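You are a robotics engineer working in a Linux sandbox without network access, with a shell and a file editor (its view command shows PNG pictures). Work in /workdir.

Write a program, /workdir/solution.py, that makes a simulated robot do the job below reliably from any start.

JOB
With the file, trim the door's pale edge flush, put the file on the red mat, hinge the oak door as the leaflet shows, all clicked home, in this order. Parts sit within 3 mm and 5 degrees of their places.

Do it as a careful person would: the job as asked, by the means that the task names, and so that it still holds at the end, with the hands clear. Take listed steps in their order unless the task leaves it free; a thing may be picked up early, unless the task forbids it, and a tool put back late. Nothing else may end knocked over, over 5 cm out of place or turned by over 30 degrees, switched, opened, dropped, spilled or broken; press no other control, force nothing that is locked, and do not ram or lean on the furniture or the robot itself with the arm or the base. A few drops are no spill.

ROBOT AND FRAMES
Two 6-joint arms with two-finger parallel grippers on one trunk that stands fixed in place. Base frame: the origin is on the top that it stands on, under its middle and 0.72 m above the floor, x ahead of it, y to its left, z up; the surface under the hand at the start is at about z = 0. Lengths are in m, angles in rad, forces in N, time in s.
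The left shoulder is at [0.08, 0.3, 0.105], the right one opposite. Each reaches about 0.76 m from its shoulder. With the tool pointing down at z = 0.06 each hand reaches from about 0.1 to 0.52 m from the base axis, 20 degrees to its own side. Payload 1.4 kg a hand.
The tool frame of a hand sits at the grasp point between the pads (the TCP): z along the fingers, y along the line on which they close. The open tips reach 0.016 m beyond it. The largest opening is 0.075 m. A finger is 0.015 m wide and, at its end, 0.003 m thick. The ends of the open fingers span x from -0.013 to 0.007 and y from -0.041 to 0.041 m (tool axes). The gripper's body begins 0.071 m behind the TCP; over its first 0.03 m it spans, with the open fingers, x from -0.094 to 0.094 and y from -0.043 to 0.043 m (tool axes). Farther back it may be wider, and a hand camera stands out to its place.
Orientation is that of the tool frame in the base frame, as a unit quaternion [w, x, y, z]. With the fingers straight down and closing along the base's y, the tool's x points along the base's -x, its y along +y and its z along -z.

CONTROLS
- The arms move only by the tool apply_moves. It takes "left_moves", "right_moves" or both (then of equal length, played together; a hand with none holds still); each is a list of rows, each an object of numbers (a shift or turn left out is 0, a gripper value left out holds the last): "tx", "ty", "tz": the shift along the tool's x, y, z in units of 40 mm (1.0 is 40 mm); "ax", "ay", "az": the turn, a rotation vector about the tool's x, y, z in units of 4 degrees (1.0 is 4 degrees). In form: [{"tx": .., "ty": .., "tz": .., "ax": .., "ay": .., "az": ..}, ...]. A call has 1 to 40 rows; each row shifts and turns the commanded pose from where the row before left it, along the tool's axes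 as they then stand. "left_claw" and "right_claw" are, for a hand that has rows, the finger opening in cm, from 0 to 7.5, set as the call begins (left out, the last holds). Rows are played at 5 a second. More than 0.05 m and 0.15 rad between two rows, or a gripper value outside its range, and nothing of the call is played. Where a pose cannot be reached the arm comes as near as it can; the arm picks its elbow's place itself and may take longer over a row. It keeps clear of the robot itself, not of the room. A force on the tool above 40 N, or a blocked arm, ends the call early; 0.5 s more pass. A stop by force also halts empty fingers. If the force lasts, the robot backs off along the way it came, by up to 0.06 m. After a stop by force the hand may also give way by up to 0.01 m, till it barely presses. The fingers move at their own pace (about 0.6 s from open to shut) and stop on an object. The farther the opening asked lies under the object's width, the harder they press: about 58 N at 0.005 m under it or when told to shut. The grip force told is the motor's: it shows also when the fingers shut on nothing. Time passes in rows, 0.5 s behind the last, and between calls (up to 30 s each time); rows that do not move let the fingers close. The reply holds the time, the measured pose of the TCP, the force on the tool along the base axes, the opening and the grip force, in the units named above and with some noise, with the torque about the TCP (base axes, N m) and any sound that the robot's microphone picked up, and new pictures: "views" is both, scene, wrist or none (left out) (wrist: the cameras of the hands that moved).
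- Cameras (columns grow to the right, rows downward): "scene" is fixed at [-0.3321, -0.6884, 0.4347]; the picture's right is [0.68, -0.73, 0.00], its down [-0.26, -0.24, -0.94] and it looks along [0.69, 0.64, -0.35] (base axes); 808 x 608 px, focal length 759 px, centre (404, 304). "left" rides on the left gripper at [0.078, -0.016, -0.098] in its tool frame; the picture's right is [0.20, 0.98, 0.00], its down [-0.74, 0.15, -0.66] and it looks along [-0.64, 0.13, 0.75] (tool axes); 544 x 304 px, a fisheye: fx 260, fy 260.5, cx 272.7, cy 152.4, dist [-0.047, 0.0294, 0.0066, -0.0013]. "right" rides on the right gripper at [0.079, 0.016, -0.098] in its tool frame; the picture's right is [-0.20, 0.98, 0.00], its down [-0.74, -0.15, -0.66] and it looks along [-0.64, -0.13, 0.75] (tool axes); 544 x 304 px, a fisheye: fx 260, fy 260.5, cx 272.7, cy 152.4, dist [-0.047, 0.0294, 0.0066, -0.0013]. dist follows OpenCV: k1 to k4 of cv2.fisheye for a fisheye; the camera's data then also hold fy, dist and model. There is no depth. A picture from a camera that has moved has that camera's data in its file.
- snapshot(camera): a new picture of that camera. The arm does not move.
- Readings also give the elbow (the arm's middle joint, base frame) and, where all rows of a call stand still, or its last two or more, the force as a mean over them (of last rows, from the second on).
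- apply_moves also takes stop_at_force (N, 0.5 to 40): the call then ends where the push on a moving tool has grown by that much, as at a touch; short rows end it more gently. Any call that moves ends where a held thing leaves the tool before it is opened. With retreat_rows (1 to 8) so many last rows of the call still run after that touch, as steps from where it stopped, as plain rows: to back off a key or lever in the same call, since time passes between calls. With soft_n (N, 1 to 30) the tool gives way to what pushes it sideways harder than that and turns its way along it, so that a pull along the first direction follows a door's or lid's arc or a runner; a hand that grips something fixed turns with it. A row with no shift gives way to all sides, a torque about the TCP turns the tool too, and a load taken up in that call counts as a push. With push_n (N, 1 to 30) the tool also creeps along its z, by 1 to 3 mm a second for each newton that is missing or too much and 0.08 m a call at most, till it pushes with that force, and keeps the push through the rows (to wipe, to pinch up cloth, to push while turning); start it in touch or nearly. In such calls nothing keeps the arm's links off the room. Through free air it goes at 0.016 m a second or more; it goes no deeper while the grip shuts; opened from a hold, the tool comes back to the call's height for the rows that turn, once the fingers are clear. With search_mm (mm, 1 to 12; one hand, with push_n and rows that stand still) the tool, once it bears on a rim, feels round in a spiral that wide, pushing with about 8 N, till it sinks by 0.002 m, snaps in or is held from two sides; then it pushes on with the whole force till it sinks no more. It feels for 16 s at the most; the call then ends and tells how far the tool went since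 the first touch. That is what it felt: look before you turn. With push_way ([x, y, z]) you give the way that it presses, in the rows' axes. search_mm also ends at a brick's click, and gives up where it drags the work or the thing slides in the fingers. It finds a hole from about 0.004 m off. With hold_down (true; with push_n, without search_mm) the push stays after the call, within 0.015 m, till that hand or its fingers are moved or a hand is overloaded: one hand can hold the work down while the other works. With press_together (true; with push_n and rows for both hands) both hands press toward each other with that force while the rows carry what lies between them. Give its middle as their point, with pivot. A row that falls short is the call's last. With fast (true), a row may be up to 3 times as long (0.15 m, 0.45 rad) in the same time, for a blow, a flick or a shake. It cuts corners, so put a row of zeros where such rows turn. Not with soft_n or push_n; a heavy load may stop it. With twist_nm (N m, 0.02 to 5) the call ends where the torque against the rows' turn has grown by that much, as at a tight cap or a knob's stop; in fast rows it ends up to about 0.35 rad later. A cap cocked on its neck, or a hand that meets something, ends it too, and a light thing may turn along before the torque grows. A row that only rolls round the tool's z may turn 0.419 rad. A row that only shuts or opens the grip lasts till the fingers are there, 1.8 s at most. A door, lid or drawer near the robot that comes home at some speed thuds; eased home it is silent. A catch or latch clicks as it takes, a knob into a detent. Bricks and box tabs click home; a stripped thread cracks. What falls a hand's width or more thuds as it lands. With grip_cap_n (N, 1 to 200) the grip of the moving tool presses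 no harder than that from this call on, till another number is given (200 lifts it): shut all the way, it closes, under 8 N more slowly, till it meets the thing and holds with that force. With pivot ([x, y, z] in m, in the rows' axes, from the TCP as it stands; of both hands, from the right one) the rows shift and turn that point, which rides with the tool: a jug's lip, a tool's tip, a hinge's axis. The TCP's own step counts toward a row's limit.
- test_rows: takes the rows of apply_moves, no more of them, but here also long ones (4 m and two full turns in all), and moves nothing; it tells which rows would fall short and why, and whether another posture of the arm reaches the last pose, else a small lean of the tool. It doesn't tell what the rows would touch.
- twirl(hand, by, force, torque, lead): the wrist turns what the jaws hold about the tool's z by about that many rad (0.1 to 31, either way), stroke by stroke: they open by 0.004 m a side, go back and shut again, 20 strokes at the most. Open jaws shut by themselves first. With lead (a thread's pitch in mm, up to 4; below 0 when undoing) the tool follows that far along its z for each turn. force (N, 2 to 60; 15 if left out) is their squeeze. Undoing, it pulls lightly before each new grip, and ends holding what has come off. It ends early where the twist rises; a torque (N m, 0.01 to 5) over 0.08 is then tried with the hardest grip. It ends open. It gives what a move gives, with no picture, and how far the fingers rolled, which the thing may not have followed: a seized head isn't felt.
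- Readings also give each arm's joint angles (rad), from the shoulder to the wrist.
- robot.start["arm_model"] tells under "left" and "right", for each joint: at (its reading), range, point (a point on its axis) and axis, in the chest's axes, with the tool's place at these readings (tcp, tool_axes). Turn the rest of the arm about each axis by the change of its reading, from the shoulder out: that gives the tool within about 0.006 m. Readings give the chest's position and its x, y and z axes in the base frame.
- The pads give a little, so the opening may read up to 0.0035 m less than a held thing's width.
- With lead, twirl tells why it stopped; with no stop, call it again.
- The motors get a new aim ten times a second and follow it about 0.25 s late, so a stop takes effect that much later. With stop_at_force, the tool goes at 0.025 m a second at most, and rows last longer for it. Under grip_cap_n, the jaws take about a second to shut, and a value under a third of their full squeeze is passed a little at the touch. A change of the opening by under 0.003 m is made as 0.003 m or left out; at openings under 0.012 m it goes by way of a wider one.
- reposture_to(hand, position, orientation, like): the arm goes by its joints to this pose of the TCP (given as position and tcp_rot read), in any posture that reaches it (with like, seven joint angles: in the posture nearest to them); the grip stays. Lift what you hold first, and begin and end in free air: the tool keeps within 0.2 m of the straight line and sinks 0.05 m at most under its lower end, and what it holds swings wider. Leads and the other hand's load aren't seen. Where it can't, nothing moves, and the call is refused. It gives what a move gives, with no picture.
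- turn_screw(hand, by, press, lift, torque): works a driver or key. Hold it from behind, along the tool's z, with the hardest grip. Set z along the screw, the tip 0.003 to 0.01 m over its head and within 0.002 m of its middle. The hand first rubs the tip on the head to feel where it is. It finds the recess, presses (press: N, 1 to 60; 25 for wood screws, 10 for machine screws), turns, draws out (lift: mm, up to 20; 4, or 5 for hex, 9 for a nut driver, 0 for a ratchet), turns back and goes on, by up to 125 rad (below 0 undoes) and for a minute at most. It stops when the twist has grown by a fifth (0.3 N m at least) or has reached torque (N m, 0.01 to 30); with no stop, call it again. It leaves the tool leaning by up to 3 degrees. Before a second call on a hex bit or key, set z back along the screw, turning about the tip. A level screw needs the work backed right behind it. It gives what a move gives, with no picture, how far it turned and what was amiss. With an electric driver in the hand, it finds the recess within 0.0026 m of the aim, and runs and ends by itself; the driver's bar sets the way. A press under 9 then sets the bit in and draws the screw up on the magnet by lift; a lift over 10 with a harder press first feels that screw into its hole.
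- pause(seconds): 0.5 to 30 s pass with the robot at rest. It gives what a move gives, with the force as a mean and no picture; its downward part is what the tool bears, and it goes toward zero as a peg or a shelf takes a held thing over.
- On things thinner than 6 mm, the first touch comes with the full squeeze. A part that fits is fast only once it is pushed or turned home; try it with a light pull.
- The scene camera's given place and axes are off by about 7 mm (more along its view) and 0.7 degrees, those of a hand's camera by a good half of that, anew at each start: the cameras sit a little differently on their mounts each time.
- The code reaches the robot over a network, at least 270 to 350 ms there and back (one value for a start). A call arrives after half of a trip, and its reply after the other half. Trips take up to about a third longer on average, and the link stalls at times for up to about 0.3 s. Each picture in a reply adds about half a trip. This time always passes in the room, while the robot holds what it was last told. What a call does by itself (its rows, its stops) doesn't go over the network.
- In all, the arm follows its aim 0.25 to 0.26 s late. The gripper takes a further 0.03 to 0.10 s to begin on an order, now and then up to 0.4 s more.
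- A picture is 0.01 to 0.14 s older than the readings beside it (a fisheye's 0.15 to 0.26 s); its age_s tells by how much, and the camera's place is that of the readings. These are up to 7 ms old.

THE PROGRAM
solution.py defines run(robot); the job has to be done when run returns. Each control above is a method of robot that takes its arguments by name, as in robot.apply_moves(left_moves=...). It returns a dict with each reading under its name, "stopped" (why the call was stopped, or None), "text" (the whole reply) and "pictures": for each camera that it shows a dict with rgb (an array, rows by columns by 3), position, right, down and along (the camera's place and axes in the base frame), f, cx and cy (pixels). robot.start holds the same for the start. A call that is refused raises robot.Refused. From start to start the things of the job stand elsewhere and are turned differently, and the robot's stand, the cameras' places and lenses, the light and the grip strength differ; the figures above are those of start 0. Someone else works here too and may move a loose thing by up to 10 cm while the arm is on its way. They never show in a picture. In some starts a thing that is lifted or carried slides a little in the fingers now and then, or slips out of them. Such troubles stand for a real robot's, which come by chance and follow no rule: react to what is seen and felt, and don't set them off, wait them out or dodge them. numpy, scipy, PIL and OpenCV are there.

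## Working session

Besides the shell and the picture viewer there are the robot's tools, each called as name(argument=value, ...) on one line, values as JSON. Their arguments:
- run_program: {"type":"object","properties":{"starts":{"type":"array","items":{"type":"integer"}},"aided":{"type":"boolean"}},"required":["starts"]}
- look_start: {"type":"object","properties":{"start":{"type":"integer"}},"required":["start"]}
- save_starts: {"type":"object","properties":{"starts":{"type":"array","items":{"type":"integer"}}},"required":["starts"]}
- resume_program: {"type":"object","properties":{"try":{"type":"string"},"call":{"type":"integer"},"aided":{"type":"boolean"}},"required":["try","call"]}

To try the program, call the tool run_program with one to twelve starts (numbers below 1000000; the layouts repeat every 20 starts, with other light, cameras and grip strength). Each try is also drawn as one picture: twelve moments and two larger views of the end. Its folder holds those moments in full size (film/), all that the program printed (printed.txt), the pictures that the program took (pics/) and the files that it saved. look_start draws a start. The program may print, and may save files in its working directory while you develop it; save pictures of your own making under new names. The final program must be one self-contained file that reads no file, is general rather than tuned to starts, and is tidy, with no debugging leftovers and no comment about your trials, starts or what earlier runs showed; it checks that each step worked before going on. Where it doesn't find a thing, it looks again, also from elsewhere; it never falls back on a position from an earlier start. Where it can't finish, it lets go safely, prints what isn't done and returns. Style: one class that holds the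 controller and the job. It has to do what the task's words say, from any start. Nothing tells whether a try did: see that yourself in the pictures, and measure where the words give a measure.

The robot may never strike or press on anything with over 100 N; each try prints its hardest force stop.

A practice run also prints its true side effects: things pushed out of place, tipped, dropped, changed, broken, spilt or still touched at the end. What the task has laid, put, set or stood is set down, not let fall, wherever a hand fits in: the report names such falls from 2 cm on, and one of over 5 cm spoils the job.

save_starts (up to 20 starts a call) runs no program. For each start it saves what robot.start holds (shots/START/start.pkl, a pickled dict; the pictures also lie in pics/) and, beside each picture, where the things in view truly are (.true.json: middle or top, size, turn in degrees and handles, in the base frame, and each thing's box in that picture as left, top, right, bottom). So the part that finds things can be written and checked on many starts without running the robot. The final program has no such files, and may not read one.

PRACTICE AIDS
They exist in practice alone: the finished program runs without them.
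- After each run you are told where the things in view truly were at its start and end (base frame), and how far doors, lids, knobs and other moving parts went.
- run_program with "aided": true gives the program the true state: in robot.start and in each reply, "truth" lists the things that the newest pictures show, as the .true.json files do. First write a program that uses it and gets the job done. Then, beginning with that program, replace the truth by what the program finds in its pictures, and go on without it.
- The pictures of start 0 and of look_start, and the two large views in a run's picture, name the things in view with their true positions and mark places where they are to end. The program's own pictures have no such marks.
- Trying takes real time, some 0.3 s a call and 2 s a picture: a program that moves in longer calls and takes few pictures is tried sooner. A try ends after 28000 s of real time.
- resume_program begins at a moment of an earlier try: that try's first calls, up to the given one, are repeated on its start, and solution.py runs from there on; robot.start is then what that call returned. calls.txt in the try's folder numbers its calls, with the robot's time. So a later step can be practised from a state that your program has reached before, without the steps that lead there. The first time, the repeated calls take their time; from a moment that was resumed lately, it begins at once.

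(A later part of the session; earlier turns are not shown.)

View /workdir/pics/a.png

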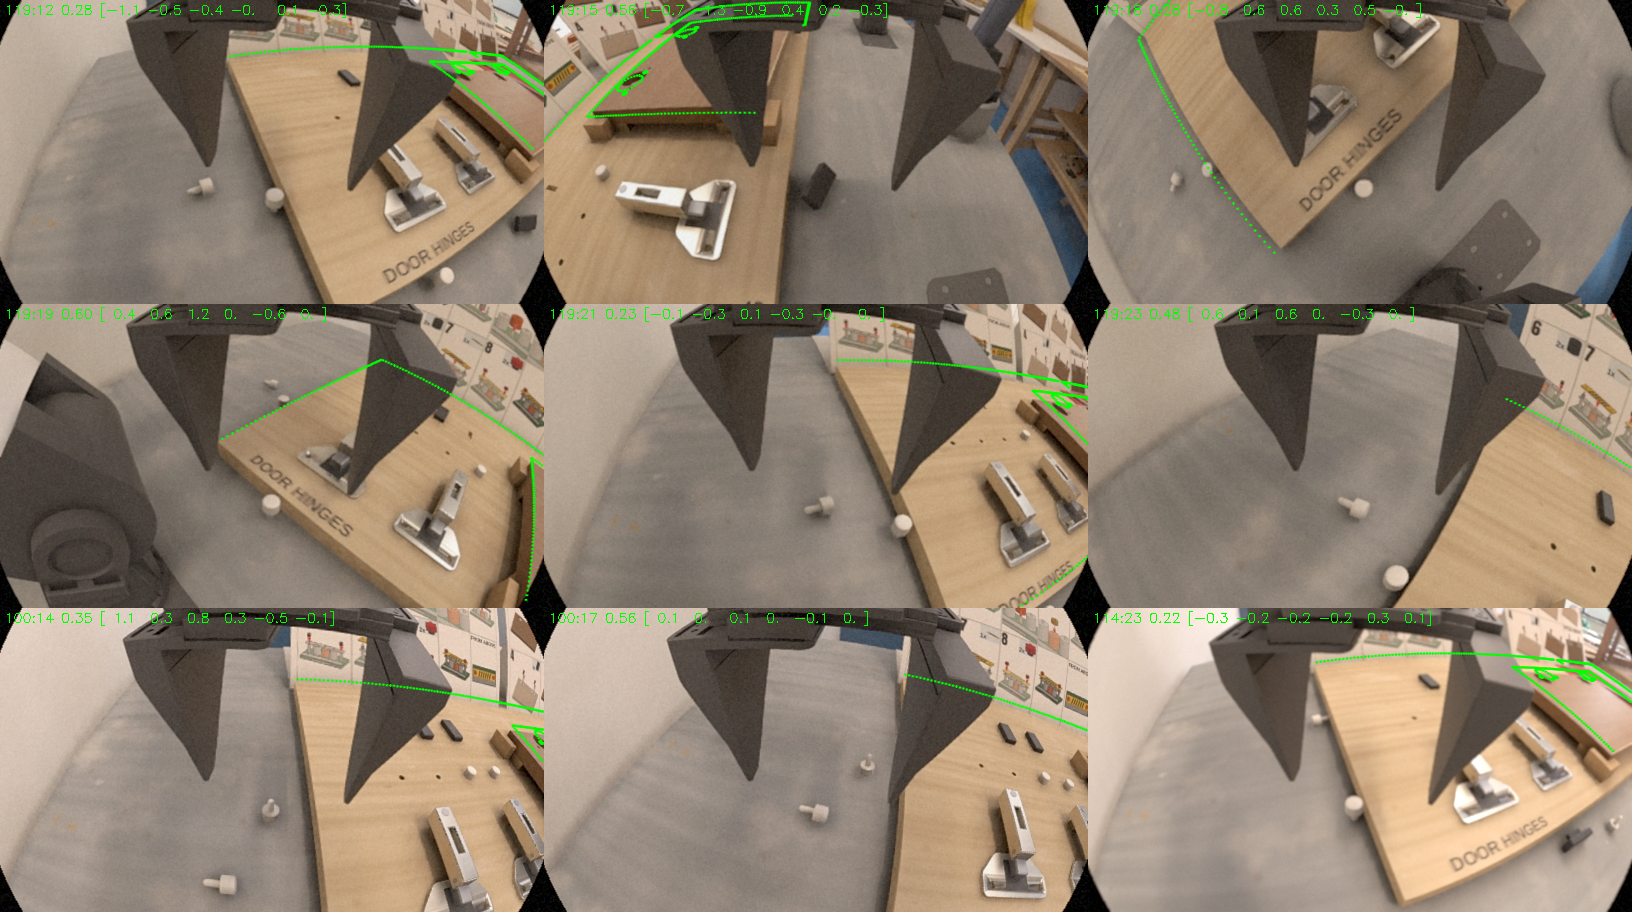

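```bash
cd /workdir; wc -l dev/*.py solution.py; ls runs | tail -30
```

```text
   15 dev/band.py
   50 dev/cam.py
   28 dev/ctl.py
    8 dev/cv.py
   21 dev/ds.py
   47 dev/exp.py
  567 dev/job.py
   36 dev/kin.py
   16 dev/mont.py
   19 dev/plot.py
    8 dev/sv.py
   30 dev/t1.py
   29 dev/t10.py
   14 dev/t11.py
   39 dev/t2.py
   12 dev/t3.py
   36 dev/t4.py
   15 dev/t5.py
   19 dev/t6.py
   19 dev/t7.py
    5 dev/t8.py
    9 dev/t9.py
   70 dev/trk0.py
   36 dev/util.py
   34 solution.py
 1182 total
010_start66
011_start26
011_start46
011_start66
012_start26
012_start46
012_start66
013_start26
013_start46
014_start26
014_start46
015_start26
015_start46
015_start66
016_start46
017_start46
018_start46
019_start46
020_start46
021_start46
022_start100
022_start105
022_start107
022_start110
022_start112
022_start113
022_start114
022_start116
022_start117
022_start119
```

```bash
cd /workdir; cat dev/job.py
```

```text
"""Files the oak door's edge band flush, puts the file back and fits hinges, pins and covers.

All places are in the board's frame: its origin lies on the table under the board's middle,
x points away from the robot and y to its left.
"""
from types import SimpleNamespace as Record

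import cv2
import numpy as np
from scipy.spatial.transform import Rotation

HANDS = ("left", "right")
EX, EY, EZ = np.eye(3)

# The job board and what is fixed on it (m).
BOARD_HALF, BOARD_TOP = (0.175, 0.43), 0.018
MAT_Y, MAT_HALF, MAT_TOP = -0.305, (0.17, 0.118), 0.0205
DOOR_X, DOOR_HALF, DOOR_TOP = -0.05, (0.1, 0.15), 0.05
CUP_X, CUP_Y, CUP_RADIUS = 0.0275, 0.085, 0.0176
HOLE_X, HOLE_Y, HOLE_RADIUS = 0.018, 0.024, 0.00255

# The gripper in the tool frame: sections (z, x from, x to, thickness) of a finger, and the
# corner of the fingertips that the hand's camera sees.
FINGER = ((0.016, -0.003, 0.006, 0.003), (-0.005, -0.02, 0.006, 0.008), (-0.043, -0.054, 0.006, 0.027),
          (-0.072, -0.085, 0.006, 0.016))
TIP = np.array([0.006, 0.0, 0.016])

# The joints: the masses that they carry (kg), their stiffness (N m / rad), how far friction lets
# them trail their aim, and half the play of the first one's gear.
LINK_MASSES = (1.47, 0.98, 0.47, 0.4, 0.6)
STIFFNESS = np.array([80.0, 80.0, 80.0, 10.0, 10.0, 10.0])
TRAIL = np.radians([0.18, 0.5, 0.5, 0.22, 0.27, 0.22])
PLAY = np.radians(0.12)


def turn(vector):
    """Rotation matrix of a rotation vector."""
    return cv2.Rodrigues(np.asarray(vector, float))[0]


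def turn_vector(matrix):
    return Rotation.from_matrix(matrix).as_rotvec()


def unit(vector):
    vector = np.asarray(vector, float)
    return vector / (np.linalg.norm(vector, axis=-1, keepdims=True) + 1e-12)


def pose(position=(0, 0, 0), rotation=np.eye(3)):
    matrix = np.eye(4)
    matrix[:3, :3], matrix[:3, 3] = rotation, position
    return matrix


def inverse(frame):
    return pose(-frame[:3, :3].T @ frame[:3, 3], frame[:3, :3].T)


def apply(frame, points):
    return np.asarray(points, float) @ frame[:3, :3].T + frame[:3, 3]


def nudged(frame, twist):
    """The frame shifted by twist[:3] and turned about its own origin by twist[3:]."""
    return pose(frame[:3, 3] + twist[:3], turn(twist[3:]) @ frame[:3, :3])


def shifted(frame, shift):
    return pose(frame[:3, 3] + shift, frame[:3, :3])


def twist_between(first, second):
    return np.r_[second[:3, 3] - first[:3, 3], turn_vector(second[:3, :3] @ first[:3, :3].T)]


def squared_up(axes):
    left, _, right = np.linalg.svd(np.asarray(axes, float))
    return left @ right


def tool_pose(position, yaw=0.0, pitch=0.0):
    """Fingers down, the camera looking along yaw, then leant forward by pitch (degrees)."""
    rotation = turn(EZ * np.radians(yaw)) @ turn(-EY * np.radians(pitch)) @ np.diag([-1.0, 1.0, -1.0])
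    return pose(position, rotation)


def make_view(picture, frame=None):
    if frame is None:
        frame = pose(picture["position"], squared_up(np.array([picture[k] for k in ("right", "down", "along")]).T))
    return Record(rgb=picture["rgb"], frame=frame, dist=picture.get("dist"),
                  focal=np.array([picture["f"], picture.get("fy", picture["f"])]),
                  centre=np.array([picture["cx"], picture["cy"]]))


def lens_factor(dist, angle):
    square = angle * angle
    return 1 + square * (dist[0] + square * (dist[1] + square * (dist[2] + square * dist[3])))


def project(view, points, frame=None):
    frame = view.frame if frame is None else frame
    local = (np.asarray(points, float) - frame[:3, 3]) @ frame[:3, :3]
    if view.dist is None:
        return local[..., :2] / np.maximum(local[..., 2:], 1e-3) * view.focal + view.centre
    radius = np.hypot(local[..., 0], local[..., 1]) + 1e-12
    angle = np.minimum(np.arctan2(radius, local[..., 2]), 1.5)
    return local[..., :2] * (angle * lens_factor(view.dist, angle) / radius)[..., None] * view.focal + view.centre


def sample(image, pixels, border=0, mode=cv2.INTER_LINEAR):
    pixels = np.asarray(pixels, np.float32)
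    return cv2.remap(image, pixels[..., 0], pixels[..., 1], mode, borderValue=border)


def plane_grid(xs, ys, height):
    return np.stack(np.broadcast_arrays(xs[:, None], ys[None, :], height), -1)


def redness(rgb):
    """1 on the red mat, 0 on wood and everything else."""
    rgb = rgb.astype(np.float32) + 4
    ratio = (rgb[..., 0] - 2 * rgb[..., 1] + rgb[..., 2]) / rgb.sum(-1)
    return np.clip((ratio - 0.12) / 0.14, 0, 1)


def line(first, second, step):
    """Points and tangents along a straight edge."""
    first, second = np.array(first, float), np.array(second, float)
    count = max(1, int(np.linalg.norm(second - first) / step))
    share = (np.arange(count) + 0.5) / count
    return first + share[:, None] * (second - first), np.tile(unit(second - first), (count, 1))


def ring(middle, radius, count):
    """Points and tangents round a level circle."""
    angle = np.arange(count) * 2 * np.pi / count
    return (np.asarray(middle) + radius * np.c_[np.cos(angle), np.sin(angle), 0 * angle],
            np.c_[-np.sin(angle), np.cos(angle), 0 * angle])


def behind_box(eye, points, low, high):
    with np.errstate(all="ignore"):
        first, second = (np.array(low) - eye) / (points - eye), (np.array(high) - eye) / (points - eye)
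    enter, leave = np.minimum(first, second).max(1), np.maximum(first, second).min(1)
    return (enter < leave) & (enter < 0.985) & (leave > 0)


def board_edges(eye):
    """The edges of door, board and mat that show from eye: points, tangents and which are the door's."""
    near, far, side = DOOR_X - DOOR_HALF[0], DOOR_X + DOOR_HALF[0], DOOR_HALF[1]
    door = [line((far, -side, DOOR_TOP), (far, side, DOOR_TOP), 0.004)]
    for sign in (1, -1):
        door.append(line((near, sign * side, DOOR_TOP), (far, sign * side, DOOR_TOP), 0.004))
        door.append(ring((CUP_X, sign * CUP_Y, DOOR_TOP), CUP_RADIUS, 24))
        door += [ring((HOLE_X, sign * CUP_Y + y, DOOR_TOP), HOLE_RADIUS, 8) for y in (HOLE_Y, -HOLE_Y)]
    x, y = BOARD_HALF
    low = [line((x, -0.18, BOARD_TOP), (x, y, BOARD_TOP), 0.006)]
    if eye[1] < y:
        low.append(line((-x, y, BOARD_TOP), (x, y, BOARD_TOP), 0.006))
    if eye[0] > -x:
        low.append(line((-x, -0.18, BOARD_TOP), (-x, y, BOARD_TOP), 0.006))
    corners = [(a * MAT_HALF[0], MAT_Y + b * MAT_HALF[1], MAT_TOP) for a, b in ((1, 1), (1, -1), (-1, -1), (-1, 1))]
    low += [line(corners[i - 1], corners[i], 0.006) for i in range(4)]
    points, tangents = (np.vstack(part) for part in zip(*door, *low))
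    of_door = points[:, 2] == DOOR_TOP
    shown = of_door | ~behind_box(eye, points, (near - 0.015, -side - 0.015, 0), (far + 0.015, side + 0.015, 0.056))
    return points[shown], tangents[shown], of_door[shown]


def edge_profiles(view, frame, points, tangents, reach):
    """Colour change across each edge point, in half pixels out to reach; zero where the view is blocked."""
    pixels = project(view, points, frame)
    along = unit(project(view, points + tangents * 1e-4, frame) - pixels)
    normals = np.c_[-along[:, 1], along[:, 0]]
    steps = np.arange(-reach - 0.5, reach + 0.75, 0.5)
    spots = pixels[:, None] + steps[None, :, None] * normals[:, None]
    colours = sum(sample(view.smooth, spots + k * along[:, None]) for k in (-1, 0, 1)) / 3
    change = np.linalg.norm(colours[:, 2:] - colours[:, :-2], axis=2)
    change[sample(view.blocked, spots, 1, cv2.INTER_NEAREST)[:, 1:-1] > 0] = 0
    return pixels, normals, steps[1:-1], change


def strongest_edges(steps, change, spread):
    """Offset of the likeliest edge in each profile, and whether there is one."""
    rows = np.arange(len(change))
    best = (change * np.exp(-0.5 * (steps / np.reshape(spread, (-1, 1))) ** 2)).argmax(1)
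    for _ in range(2):
        best = np.clip(best, 1, len(steps) - 2)
        best += np.stack([change[rows, best + k] for k in (-1, 0, 1)], 1).argmax(1) - 1
    best = np.clip(best, 1, len(steps) - 2)
    before, peak, after = (change[rows, best + k] for k in (-1, 0, 1))
    offset = steps[best] + 0.25 * np.clip((before - after) / np.minimum(before - 2 * peak + after, -1e-9), -2, 2)
    return offset, (peak > 2.5) & (before > 0) & (after > 0) & (peak >= before) & (peak >= after)


def camera_slopes(view, frame, points, normals):
    """How far each edge point moves across its edge for a twist of the camera."""
    pixels = project(view, points, frame)
    shift = np.stack([((pixels - project(view, points + 1e-6 * axis, frame)) * normals).sum(1) / 1e-6
                      for axis in np.eye(3)], 1)
    return np.hstack([shift, np.cross(points - frame[:3, 3], shift)])


class DoorJob:
    """The controller of both arms and the job that they do."""

    def __init__(self, robot):
        self.robot = robot
        self.reading = robot.start
        self.random = np.random.default_rng(0)
        self.board = np.eye(4)
        self.arms = {hand: self.make_arm(hand) for hand in HANDS}
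        for hand, arm in self.arms.items():
            arm.aim = self.read_joints(hand)

    # ------------------------------------------------------------------ the arms

    def make_arm(self, hand):
        """An arm's nominal chain, with the errors that pictures will tell.

        They are: the shift of its base (3), joint offsets (6), joint sag (4), the camera's turn (3).
        """
        start = self.robot.start
        model, used = start["arm_model"][hand], [0, 1, 3, 4, 5, 6]
        chest = pose(start["chest position"], squared_up(np.array(start["chest axes"]).T))
        spread = np.r_[0.02, 0.02, 0.002, [0.03, 0.02, 0.05, 0.03, 0.03, 0.02], [0.003, 0.01, 0.01, 0.02], [0.007] * 3]
        return Record(used=used, at=np.array(model["at"])[used], limits=np.array(model["range"])[used],
                      points=apply(chest, np.array(model["point"])[used]),
                      axes=unit(np.array(model["axis"])[used]) @ chest[:3, :3].T,
                      tool=chest @ pose(model["tcp"], squared_up(np.array(model["tool_axes"]).T)),
                      mount=inverse(self.read_pose(hand)) @ make_view(start["pictures"][hand]).frame,
                      errors=np.zeros(16), doubt=np.diag(spread ** 2), local=np.eye(4), tips=[], sighted=False,
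                      play=0.0)

    def read_pose(self, hand):
        w, x, y, z = self.reading[hand + "_tcp_rot"]
        return pose(self.reading[hand + "_position"], Rotation.from_quat([x, y, z, w]).as_matrix())

    def read_joints(self, hand):
        """The joint angles, sharpened by the tool's pose, which is told more finely."""
        arm = self.arms[hand]
        joints = np.array(self.reading[hand + "_joint angles"])[arm.used]
        tool, points, axes = self.chain(arm, joints)
        slopes = np.vstack([np.cross(axes, tool[:3, 3] - points).T / 1e-4, axes.T / 1e-3, np.eye(6) / 1e-3])
        miss = twist_between(tool, self.read_pose(hand)) / np.repeat([1e-4, 1e-3], 3)
        return joints + np.linalg.lstsq(slopes, np.r_[miss, np.zeros(6)], rcond=None)[0]

    def opening(self, hand):
        return self.reading[hand + "_grip_width"]

    @staticmethod
    def chain(arm, joints):
        """The tool's pose and the joints' points and axes in the base frame."""
        rotation, shift, points, axes = np.eye(3), np.zeros(3), np.empty((6, 3)), np.empty((6, 3))
        for i in range(6):
            points[i], axes[i] = rotation @ arm.points[i] + shift, rotation @ arm.axes[i]
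            rotation = rotation @ turn(arm.axes[i] * (joints[i] - arm.at[i]))
            shift = points[i] - rotation @ arm.points[i]
        return pose(shift, rotation) @ arm.tool, points, axes

    def loads(self, arm, joints):
        """Gravity's torque on each joint."""
        tool, points, axes = self.chain(arm, joints)
        middles = np.vstack([(points[1:4] + points[2:5]) / 2, points[4], points[5] + 0.02 * tool[:3, 2]])
        moments = np.cumsum((middles * np.c_[list(LINK_MASSES)])[::-1], 0)[::-1]
        levers = moments - np.cumsum(LINK_MASSES[::-1])[::-1, None] * points[1:]
        return np.r_[0, -9.81 * (axes[1:, 0] * levers[:, 1] - axes[1:, 1] * levers[:, 0])]

    def true_chain(self, hand, joints):
        """Like chain, but with the arm's errors, in the board's frame."""
        arm = self.arms[hand]
        bent = joints + arm.errors[3:9] + np.r_[0, arm.errors[9:13], 0] * self.loads(arm, joints)
        bent[0] += arm.play
        tool, points, axes = self.chain(arm, bent)
        frame = shifted(inverse(self.board), arm.errors[:3])
        return frame @ tool, apply(frame, points), axes @ frame[:3, :3].T

    def tool(self, hand):
        """Where the tool truly is: the arm's model, and what the last picture added to it."""
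        return self.true_chain(hand, self.read_joints(hand))[0] @ self.arms[hand].local

    def mount(self, hand):
        arm = self.arms[hand]
        return pose(TIP, turn(arm.errors[13:])) @ pose(-TIP) @ arm.mount

    def solve(self, hand, target, joints=None):
        """The joint readings that bring the tool to target, or None."""
        arm = self.arms[hand]
        target = target @ inverse(arm.local)
        if joints is None:
            in_base = self.board @ target
            way = in_base[:2, 3] - arm.points[0, :2]
            bearing = np.arctan2(way[1], way[0])
            yaw = np.arctan2(-in_base[0, 1], in_base[1, 1])
            roll = (bearing - yaw + np.pi) % (2 * np.pi) - np.pi
            joints = np.array([bearing * arm.axes[0, 2], 0.3, 1.6, 1.1, 1.57, -roll * arm.axes[5, 2]])
            joints = np.clip(joints, *arm.limits.T)
        weights = np.repeat([1, 0.2], 3)
        for _ in range(25):
            tool, points, axes = self.true_chain(hand, joints)
            miss = twist_between(tool, target) * weights
            if np.linalg.norm(miss) < 5e-5:
                return joints
            slopes = np.vstack([np.cross(axes, tool[:3, 3] - points).T, axes.T]) * weights[:, None]
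            step = np.linalg.solve(slopes.T @ slopes + 2e-5 * np.eye(6), slopes.T @ miss)
            joints = np.clip(joints + step * min(1, 0.5 / np.abs(step).max()), *arm.limits.T)
        return None

    def slack(self, hand, joints):
        """The angle left to the nearest joint limit, or to a stretched elbow."""
        limits = self.arms[hand].limits
        return min(np.minimum(joints - limits[:, 0], limits[:, 1] - joints).min(), joints[2] - 0.3)

    # ------------------------------------------------------------------ moves

    def send(self, hand, aims, step, rest=0, claw=None, picture=False, **options):
        """Leads the arm's aim through these joint angles; tells whether all rows ran."""
        arm, rows = self.arms[hand], []
        here = self.chain(arm, arm.aim)[0]
        for aim in aims:
            there = self.chain(arm, aim)[0]
            twist = twist_between(here, there)
            count = int(np.ceil(max(np.linalg.norm(twist[:3]) / step, np.linalg.norm(twist[3:]) / 0.14, 1e-6)))
            for i in range(count):
                axes = nudged(here, twist * i / count)[:3, :3].T
                values = np.r_[axes @ twist[:3] / 0.04, np.degrees(axes @ twist[3:]) / 4] / count
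                rows.append(dict(zip(("tx", "ty", "tz", "ax", "ay", "az"), values.tolist())))
            here, arm.aim = there, aim
        rows += [{}] * rest
        if claw is not None:
            options[hand + "_claw"] = float(np.clip(claw * 100, 0, 7.5))
        for first in range(0, len(rows), 40):
            views = "wrist" if picture and first + 40 >= len(rows) else "none"
            before = self.read_joints(hand)
            self.reading = self.robot.apply_moves(**{hand + "_moves": rows[first:first + 40]}, views=views, **options)
            arm.play = np.clip(arm.play + before[0] - self.read_joints(hand)[0], -PLAY, PLAY)
            if self.reading["stopped"] or "out of reach" in self.reading["text"]:
                arm.aim = self.read_joints(hand)
                return False
        return True

    def follow(self, hand, path, step, **options):
        """Takes the arm through free air along these joint readings, leading each joint by its friction."""
        arm, here, aims = self.arms[hand], self.read_joints(hand), []
        side, play = np.clip((arm.aim - here) / TRAIL, -1, 1), arm.play
        for there in path:
            share = np.clip((there - here) / np.radians(0.1), -1, 1)
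            side, play = side * (1 - abs(share)) + share, play * (1 - abs(share[0])) - share[0] * PLAY
            aims.append(there + side * TRAIL + np.eye(6)[0] * (arm.play - play))
            here = there
        done = self.send(hand, aims, step, **options)
        here = self.read_joints(hand)
        arm.aim = here + np.clip(arm.aim - here, -TRAIL, TRAIL)
        return done

    def move(self, hand, *targets, step=0.03, **options):
        """Straight moves from target to target."""
        path = [self.read_joints(hand)]
        for target in targets:
            path.append(self.solve(hand, target, path[-1]))
            if path[-1] is None:
                return False
        return self.follow(hand, path[1:], step, **options)

    def swing(self, hand, *stations, **options):
        """A move by the joints, through the joint readings of stations."""
        path, here = [], self.read_joints(hand)
        for there in stations:
            count = int(np.ceil(max(np.abs(there - here).max() / 0.09, 1)))
            path += list(np.linspace(here, there, count + 1)[1:])
            here = there
        return self.follow(hand, path, 0.045, **options)

    def press(self, hand, spot, stages, **options):
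        """A row for each stage, a tool pose and a force: the joints' give makes that force at the tool's spot."""
        joints, aims = self.read_joints(hand), []
        for target, force in stages:
            joints = self.solve(hand, target, joints)
            if joints is None:
                return False
            _, points, axes = self.true_chain(hand, joints)
            aims.append(joints + np.cross(axes, apply(target, spot) - points) @ force / STIFFNESS)
        return self.send(hand, aims, 0.03, **options)

    def settle(self, hand, target, within=0.0005, tries=5):
        """Works the tool to target against the joints' friction; tells by how much it misses."""
        for attempt in range(tries + 1):
            miss = twist_between(self.tool(hand), target)
            off = max(np.linalg.norm(miss[:3]), 0.04 * np.linalg.norm(miss[3:]))
            if off < within or attempt == tries or not self.move(hand, target):
                return off

    # ------------------------------------------------------------------ seeing where the hands are

    def find_board(self, views):
        """Lays the mat's outline over the red that the views show; tells whether it fits."""
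        step, best = 0.004, (0, None)
        xs, ys = np.arange(0.0, 0.64, step), np.arange(-0.7, 0.25, step)
        size = np.round(np.array(MAT_HALF) * 2 / step).astype(int)
        outline = np.pad(np.ones(size, np.float32), 8, constant_values=-3)
        for yaw in np.radians(np.arange(-20, 21, 2)):
            grid = plane_grid(xs, ys, MAT_TOP) @ turn(EZ * yaw).T
            red = np.max([sample(redness(view.rgb), project(view, grid)) for view in views], 0)
            scores = cv2.GaussianBlur(cv2.matchTemplate(red, outline, cv2.TM_CCORR), (0, 0), 2)
            if scores.max() > best[0]:
                row, column = np.unravel_index(scores.argmax(), scores.shape) + (np.array(outline.shape) - 1) / 2
                middle = np.array([xs[0] + row * step, ys[0] + column * step - MAT_Y, 0])
                best = (scores.max(), pose(turn(EZ * yaw) @ middle, turn(EZ * yaw)))
        if best[0] < 0.15 * size.prod():
            return False
        self.board = best[1]
        return True

    def gripper_mask(self, view, tool, opening):
        """Where the picture shows the gripper itself or lies outside the lens."""
        rows, columns = np.indices(view.rgb.shape[:2])
        mask = (np.hypot(columns - view.centre[0], rows - view.centre[1]) > 268).astype(np.uint8)
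        mask[:2] = mask[-2:] = 1
        hulls = [[(x, y, -0.072) for x in (-0.09, 0.008) for y in np.linspace(-0.05, 0.05, 7)]]
        for sign in (1, -1):
            sections = [[(x, sign * (opening / 2 + y), z) for x in (back, front) for y in (0, thick)]
                        for z, back, front, thick in FINGER]
            hulls += [first + second for first, second in zip(sections, sections[1:])]
        for hull in hulls:
            self.fill_hull(mask, view, apply(tool, hull))
        return mask

    @staticmethod
    def fill_hull(mask, view, points):
        outline = cv2.convexHull(np.round(project(view, points) * 16).astype(np.int32))
        cv2.fillConvexPoly(mask, outline, 1, shift=4)

    @staticmethod
    def find_tip(view, guess):
        """The pixel at the very end of a dark finger, if it stands out from what is behind it."""
        corner, zoom = np.round(guess).astype(int) - 24, 4
        patch = view.rgb[corner[1]:corner[1] + 48, corner[0]:corner[0] + 48].astype(np.float32)
        patch = cv2.resize(patch, None, fx=zoom, fy=zoom, interpolation=cv2.INTER_CUBIC)
        root = patch[-12:].reshape(-1, 3)
        finger = np.median(root[root[:, 0] <= np.percentile(root[:, 0], 20)], 0)
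        behind = np.median(patch[:30].reshape(-1, 3), 0) - finger
        if np.linalg.norm(behind) < 40:
            return None
        dark = ((patch - finger) @ behind / (behind @ behind) < 0.5).astype(np.uint8)
        _, labels, stats, _ = cv2.connectedComponentsWithStats(dark)
        if len(stats) < 2:
            return None
        rows, columns = np.nonzero(labels == 1 + stats[1:, cv2.CC_STAT_AREA].argmax())
        end = rows < rows.min() + 5
        if rows.min() < 8 or np.ptp(columns[end]) > 36:
            return None
        return (np.array([columns[end].mean(), rows.min()]) + 0.5) / zoom - 0.5 + corner

    def calibrate_mount(self, hand, picture):
        """Places the camera on the hand by where it sees the open fingertips."""
        arm = self.arms[hand]
        view = make_view(picture, arm.mount)
        tips = TIP + np.outer((1, -1), EY) * (self.opening(hand) / 2 + 0.0015)
        found = [self.find_tip(view, pixel) for pixel in project(view, tips)]
        if any(pixel is None for pixel in found):
            return
        frame = arm.mount
        for _ in range(4):
            miss = (project(view, tips, frame) - found).ravel()
            slopes = np.stack([(project(view, tips, shifted(frame, 1e-6 * axis)) - found).ravel() - miss
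                               for axis in np.eye(3)], 1) / 1e-6
            frame = shifted(frame, -np.linalg.lstsq(slopes, miss, rcond=None)[0])
        if np.abs(miss).max() < 1.5 and np.linalg.norm(frame[:3, 3] - arm.mount[:3, 3]) < 0.02:
            arm.tips.append(frame[:3, 3])
            arm.mount = pose(np.median(arm.tips, 0), frame[:3, :3])

    def fit_board(self, view, doubt, twist, reaches):
        """Moves the camera until the board's edges lie on those of the picture.

        Returns the camera's twist, its remaining doubt and the share of edge points that agree.
        """
        stiffness = np.linalg.inv(doubt)
        for reach in reaches:
            frame = nudged(view.frame, twist)
            points, tangents, of_door = board_edges(frame[:3, 3])
            pixels, normals, steps, change = edge_profiles(view, frame, points, tangents, reach + 1)
            offsets, found = strongest_edges(steps, change, reach)
            in_sight = change[:, len(steps) // 2] > 0
            slopes, begun = camera_slopes(view, frame, points, normals), twist
            for _ in range(5):
                miss = slopes @ (twist - begun) - offsets
                weights = (found & in_sight) * np.where(of_door, 4.0, 2.0) / (1 + (5 * miss / reach) ** 2) ** 2
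                normal = slopes.T @ (slopes * weights[:, None]) + stiffness
                twist = twist - np.linalg.solve(normal, slopes.T @ (weights * miss) + stiffness @ twist)
        agree = (found & in_sight & (np.abs(miss) < 0.7)).sum() / max(in_sight.sum(), 20)
        return twist, np.linalg.inv(normal), agree

    def rough_twists(self, view, doubt):
        """A few camera twists that lay the board's edges near strong edges of the picture."""
        points, tangents, _ = board_edges(view.frame[:3, 3])
        _, normals, steps, change = edge_profiles(view, view.frame, points, tangents, 60)
        slopes, root = camera_slopes(view, view.frame, points, normals), np.linalg.cholesky(doubt)
        strength = (change ** 2 / (change ** 2 + 8 ** 2)).astype(np.float32)
        draws = self.random.normal(size=(3000, 6))
        for blur, scatter in ((10, 0.3), (6, 0.15), (4, 0.07), (2, 0.03)):
            blurred = cv2.GaussianBlur(strength, (6 * blur + 1, 1), blur)
            columns = np.clip((draws @ root.T @ slopes.T - steps[0]) * 2, 0, len(steps) - 1).astype(int)
            scores = blurred[np.arange(len(points)), columns].sum(1) - 0.3 * (draws ** 2).sum(1)
            best = draws[np.argsort(-scores)[:40]]
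            draws = np.repeat(best, 40, 0) + scatter * self.random.normal(size=(1600, 6))
        return best[::10] @ root.T

    def look(self, hand):
        """A picture from the hand, with the camera placed by the board's edges; the arm learns from it."""
        picture = (self.reading.get("pictures") or {}).get(hand)
        if picture is None:
            picture = self.robot.snapshot(camera=hand)["pictures"][hand]
        self.reading = dict(self.reading, pictures=None)
        arm, joints = self.arms[hand], self.read_joints(hand)
        if len(arm.tips) < 5 and self.opening(hand) > 0.07:
            self.calibrate_mount(hand, picture)
        tool, points, axes = self.true_chain(hand, joints)
        view = make_view(picture, tool @ self.mount(hand))
        view.hand, view.smooth = hand, cv2.GaussianBlur(view.rgb.astype(np.float32), (0, 0), 0.7)
        view.gripper = self.gripper_mask(view, tool, self.opening(hand))
        view.blocked = cv2.dilate(self.hidden(view, tool), np.ones((9, 9), np.uint8))

        eye = view.frame[:3, 3]
        by_joint = np.vstack([np.cross(axes, eye - points).T, axes.T])
        by_mount = np.vstack([np.cross(tool[:3, :3].T, eye - apply(tool, TIP)).T, tool[:3, :3]])
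        slopes = np.hstack([np.eye(6)[:, :3], by_joint, (by_joint * self.loads(arm, joints))[:, 1:5], by_mount])
        doubt = slopes @ arm.doubt @ slopes.T + by_joint @ by_joint.T * 0.002 ** 2 + np.diag([4e-4] * 3 + [1e-3] * 3) ** 2
        if np.trace(doubt[:3, :3]) > 0.004 ** 2:
            fits = [self.fit_board(view, doubt, twist, (9, 6, 4, 3, 2.5)) for twist in self.rough_twists(view, doubt)]
            twist, left, view.agree = max(fits, key=lambda fit: fit[2])
        else:
            twist, left, view.agree = self.fit_board(view, doubt, np.zeros(6), (7, 4, 3, 2.5))
        view.twist, view.doubt = twist, doubt
        if view.agree > (0.35 if arm.sighted else 0.6):
            gain = arm.doubt @ slopes.T @ np.linalg.inv(doubt)
            arm.errors = arm.errors + gain @ twist
            arm.doubt = arm.doubt - gain @ (doubt - left) @ gain.T
            arm.sighted, view.frame, view.doubt = True, nudged(view.frame, twist), left
        view.tool = view.frame @ inverse(self.mount(hand))
        arm.local = inverse(self.true_chain(hand, joints)[0]) @ view.tool
        return view

    def hidden(self, view, tool):
        return view.gripper.copy()

    def get_bearings(self):
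        """Finds the board, and lets each arm learn its errors from a few looks at it."""
        start = self.robot.start
        views = [make_view(start["pictures"][camera]) for camera in ("scene", "right")]
        self.move("right", tool_pose((0.3, -0.3, 0.22), 0, 15), rest=2, picture=True)
        views.append(make_view(self.reading["pictures"]["right"]))
        if not self.find_board(views):
            return False
        for hand, side in (("right", -1), ("left", 1)):
            for x, y, z, yaw, pitch in ((-0.05, 0.13, 0.2, -15, 15), (-0.1, 0.13, 0.13, -70, 10), (-0.03, 0.12, 0.12, 20, 20),
                                        (-0.08, 0.25, 0.13, 0, 0)):
                joints = self.solve(hand, tool_pose((x, side * y, z), side * yaw, pitch))
                if joints is not None:
                    self.swing(hand, joints, rest=2, picture=True)
                    self.look(hand)
            self.park(hand)
        return all(arm.sighted for arm in self.arms.values())

    def park(self, hand):
        side = 1 if hand == "left" else -1
        self.swing(hand, self.solve(hand, inverse(self.board) @ tool_pose((0.26, side * 0.42, 0.18), side * 20, 5)))
```

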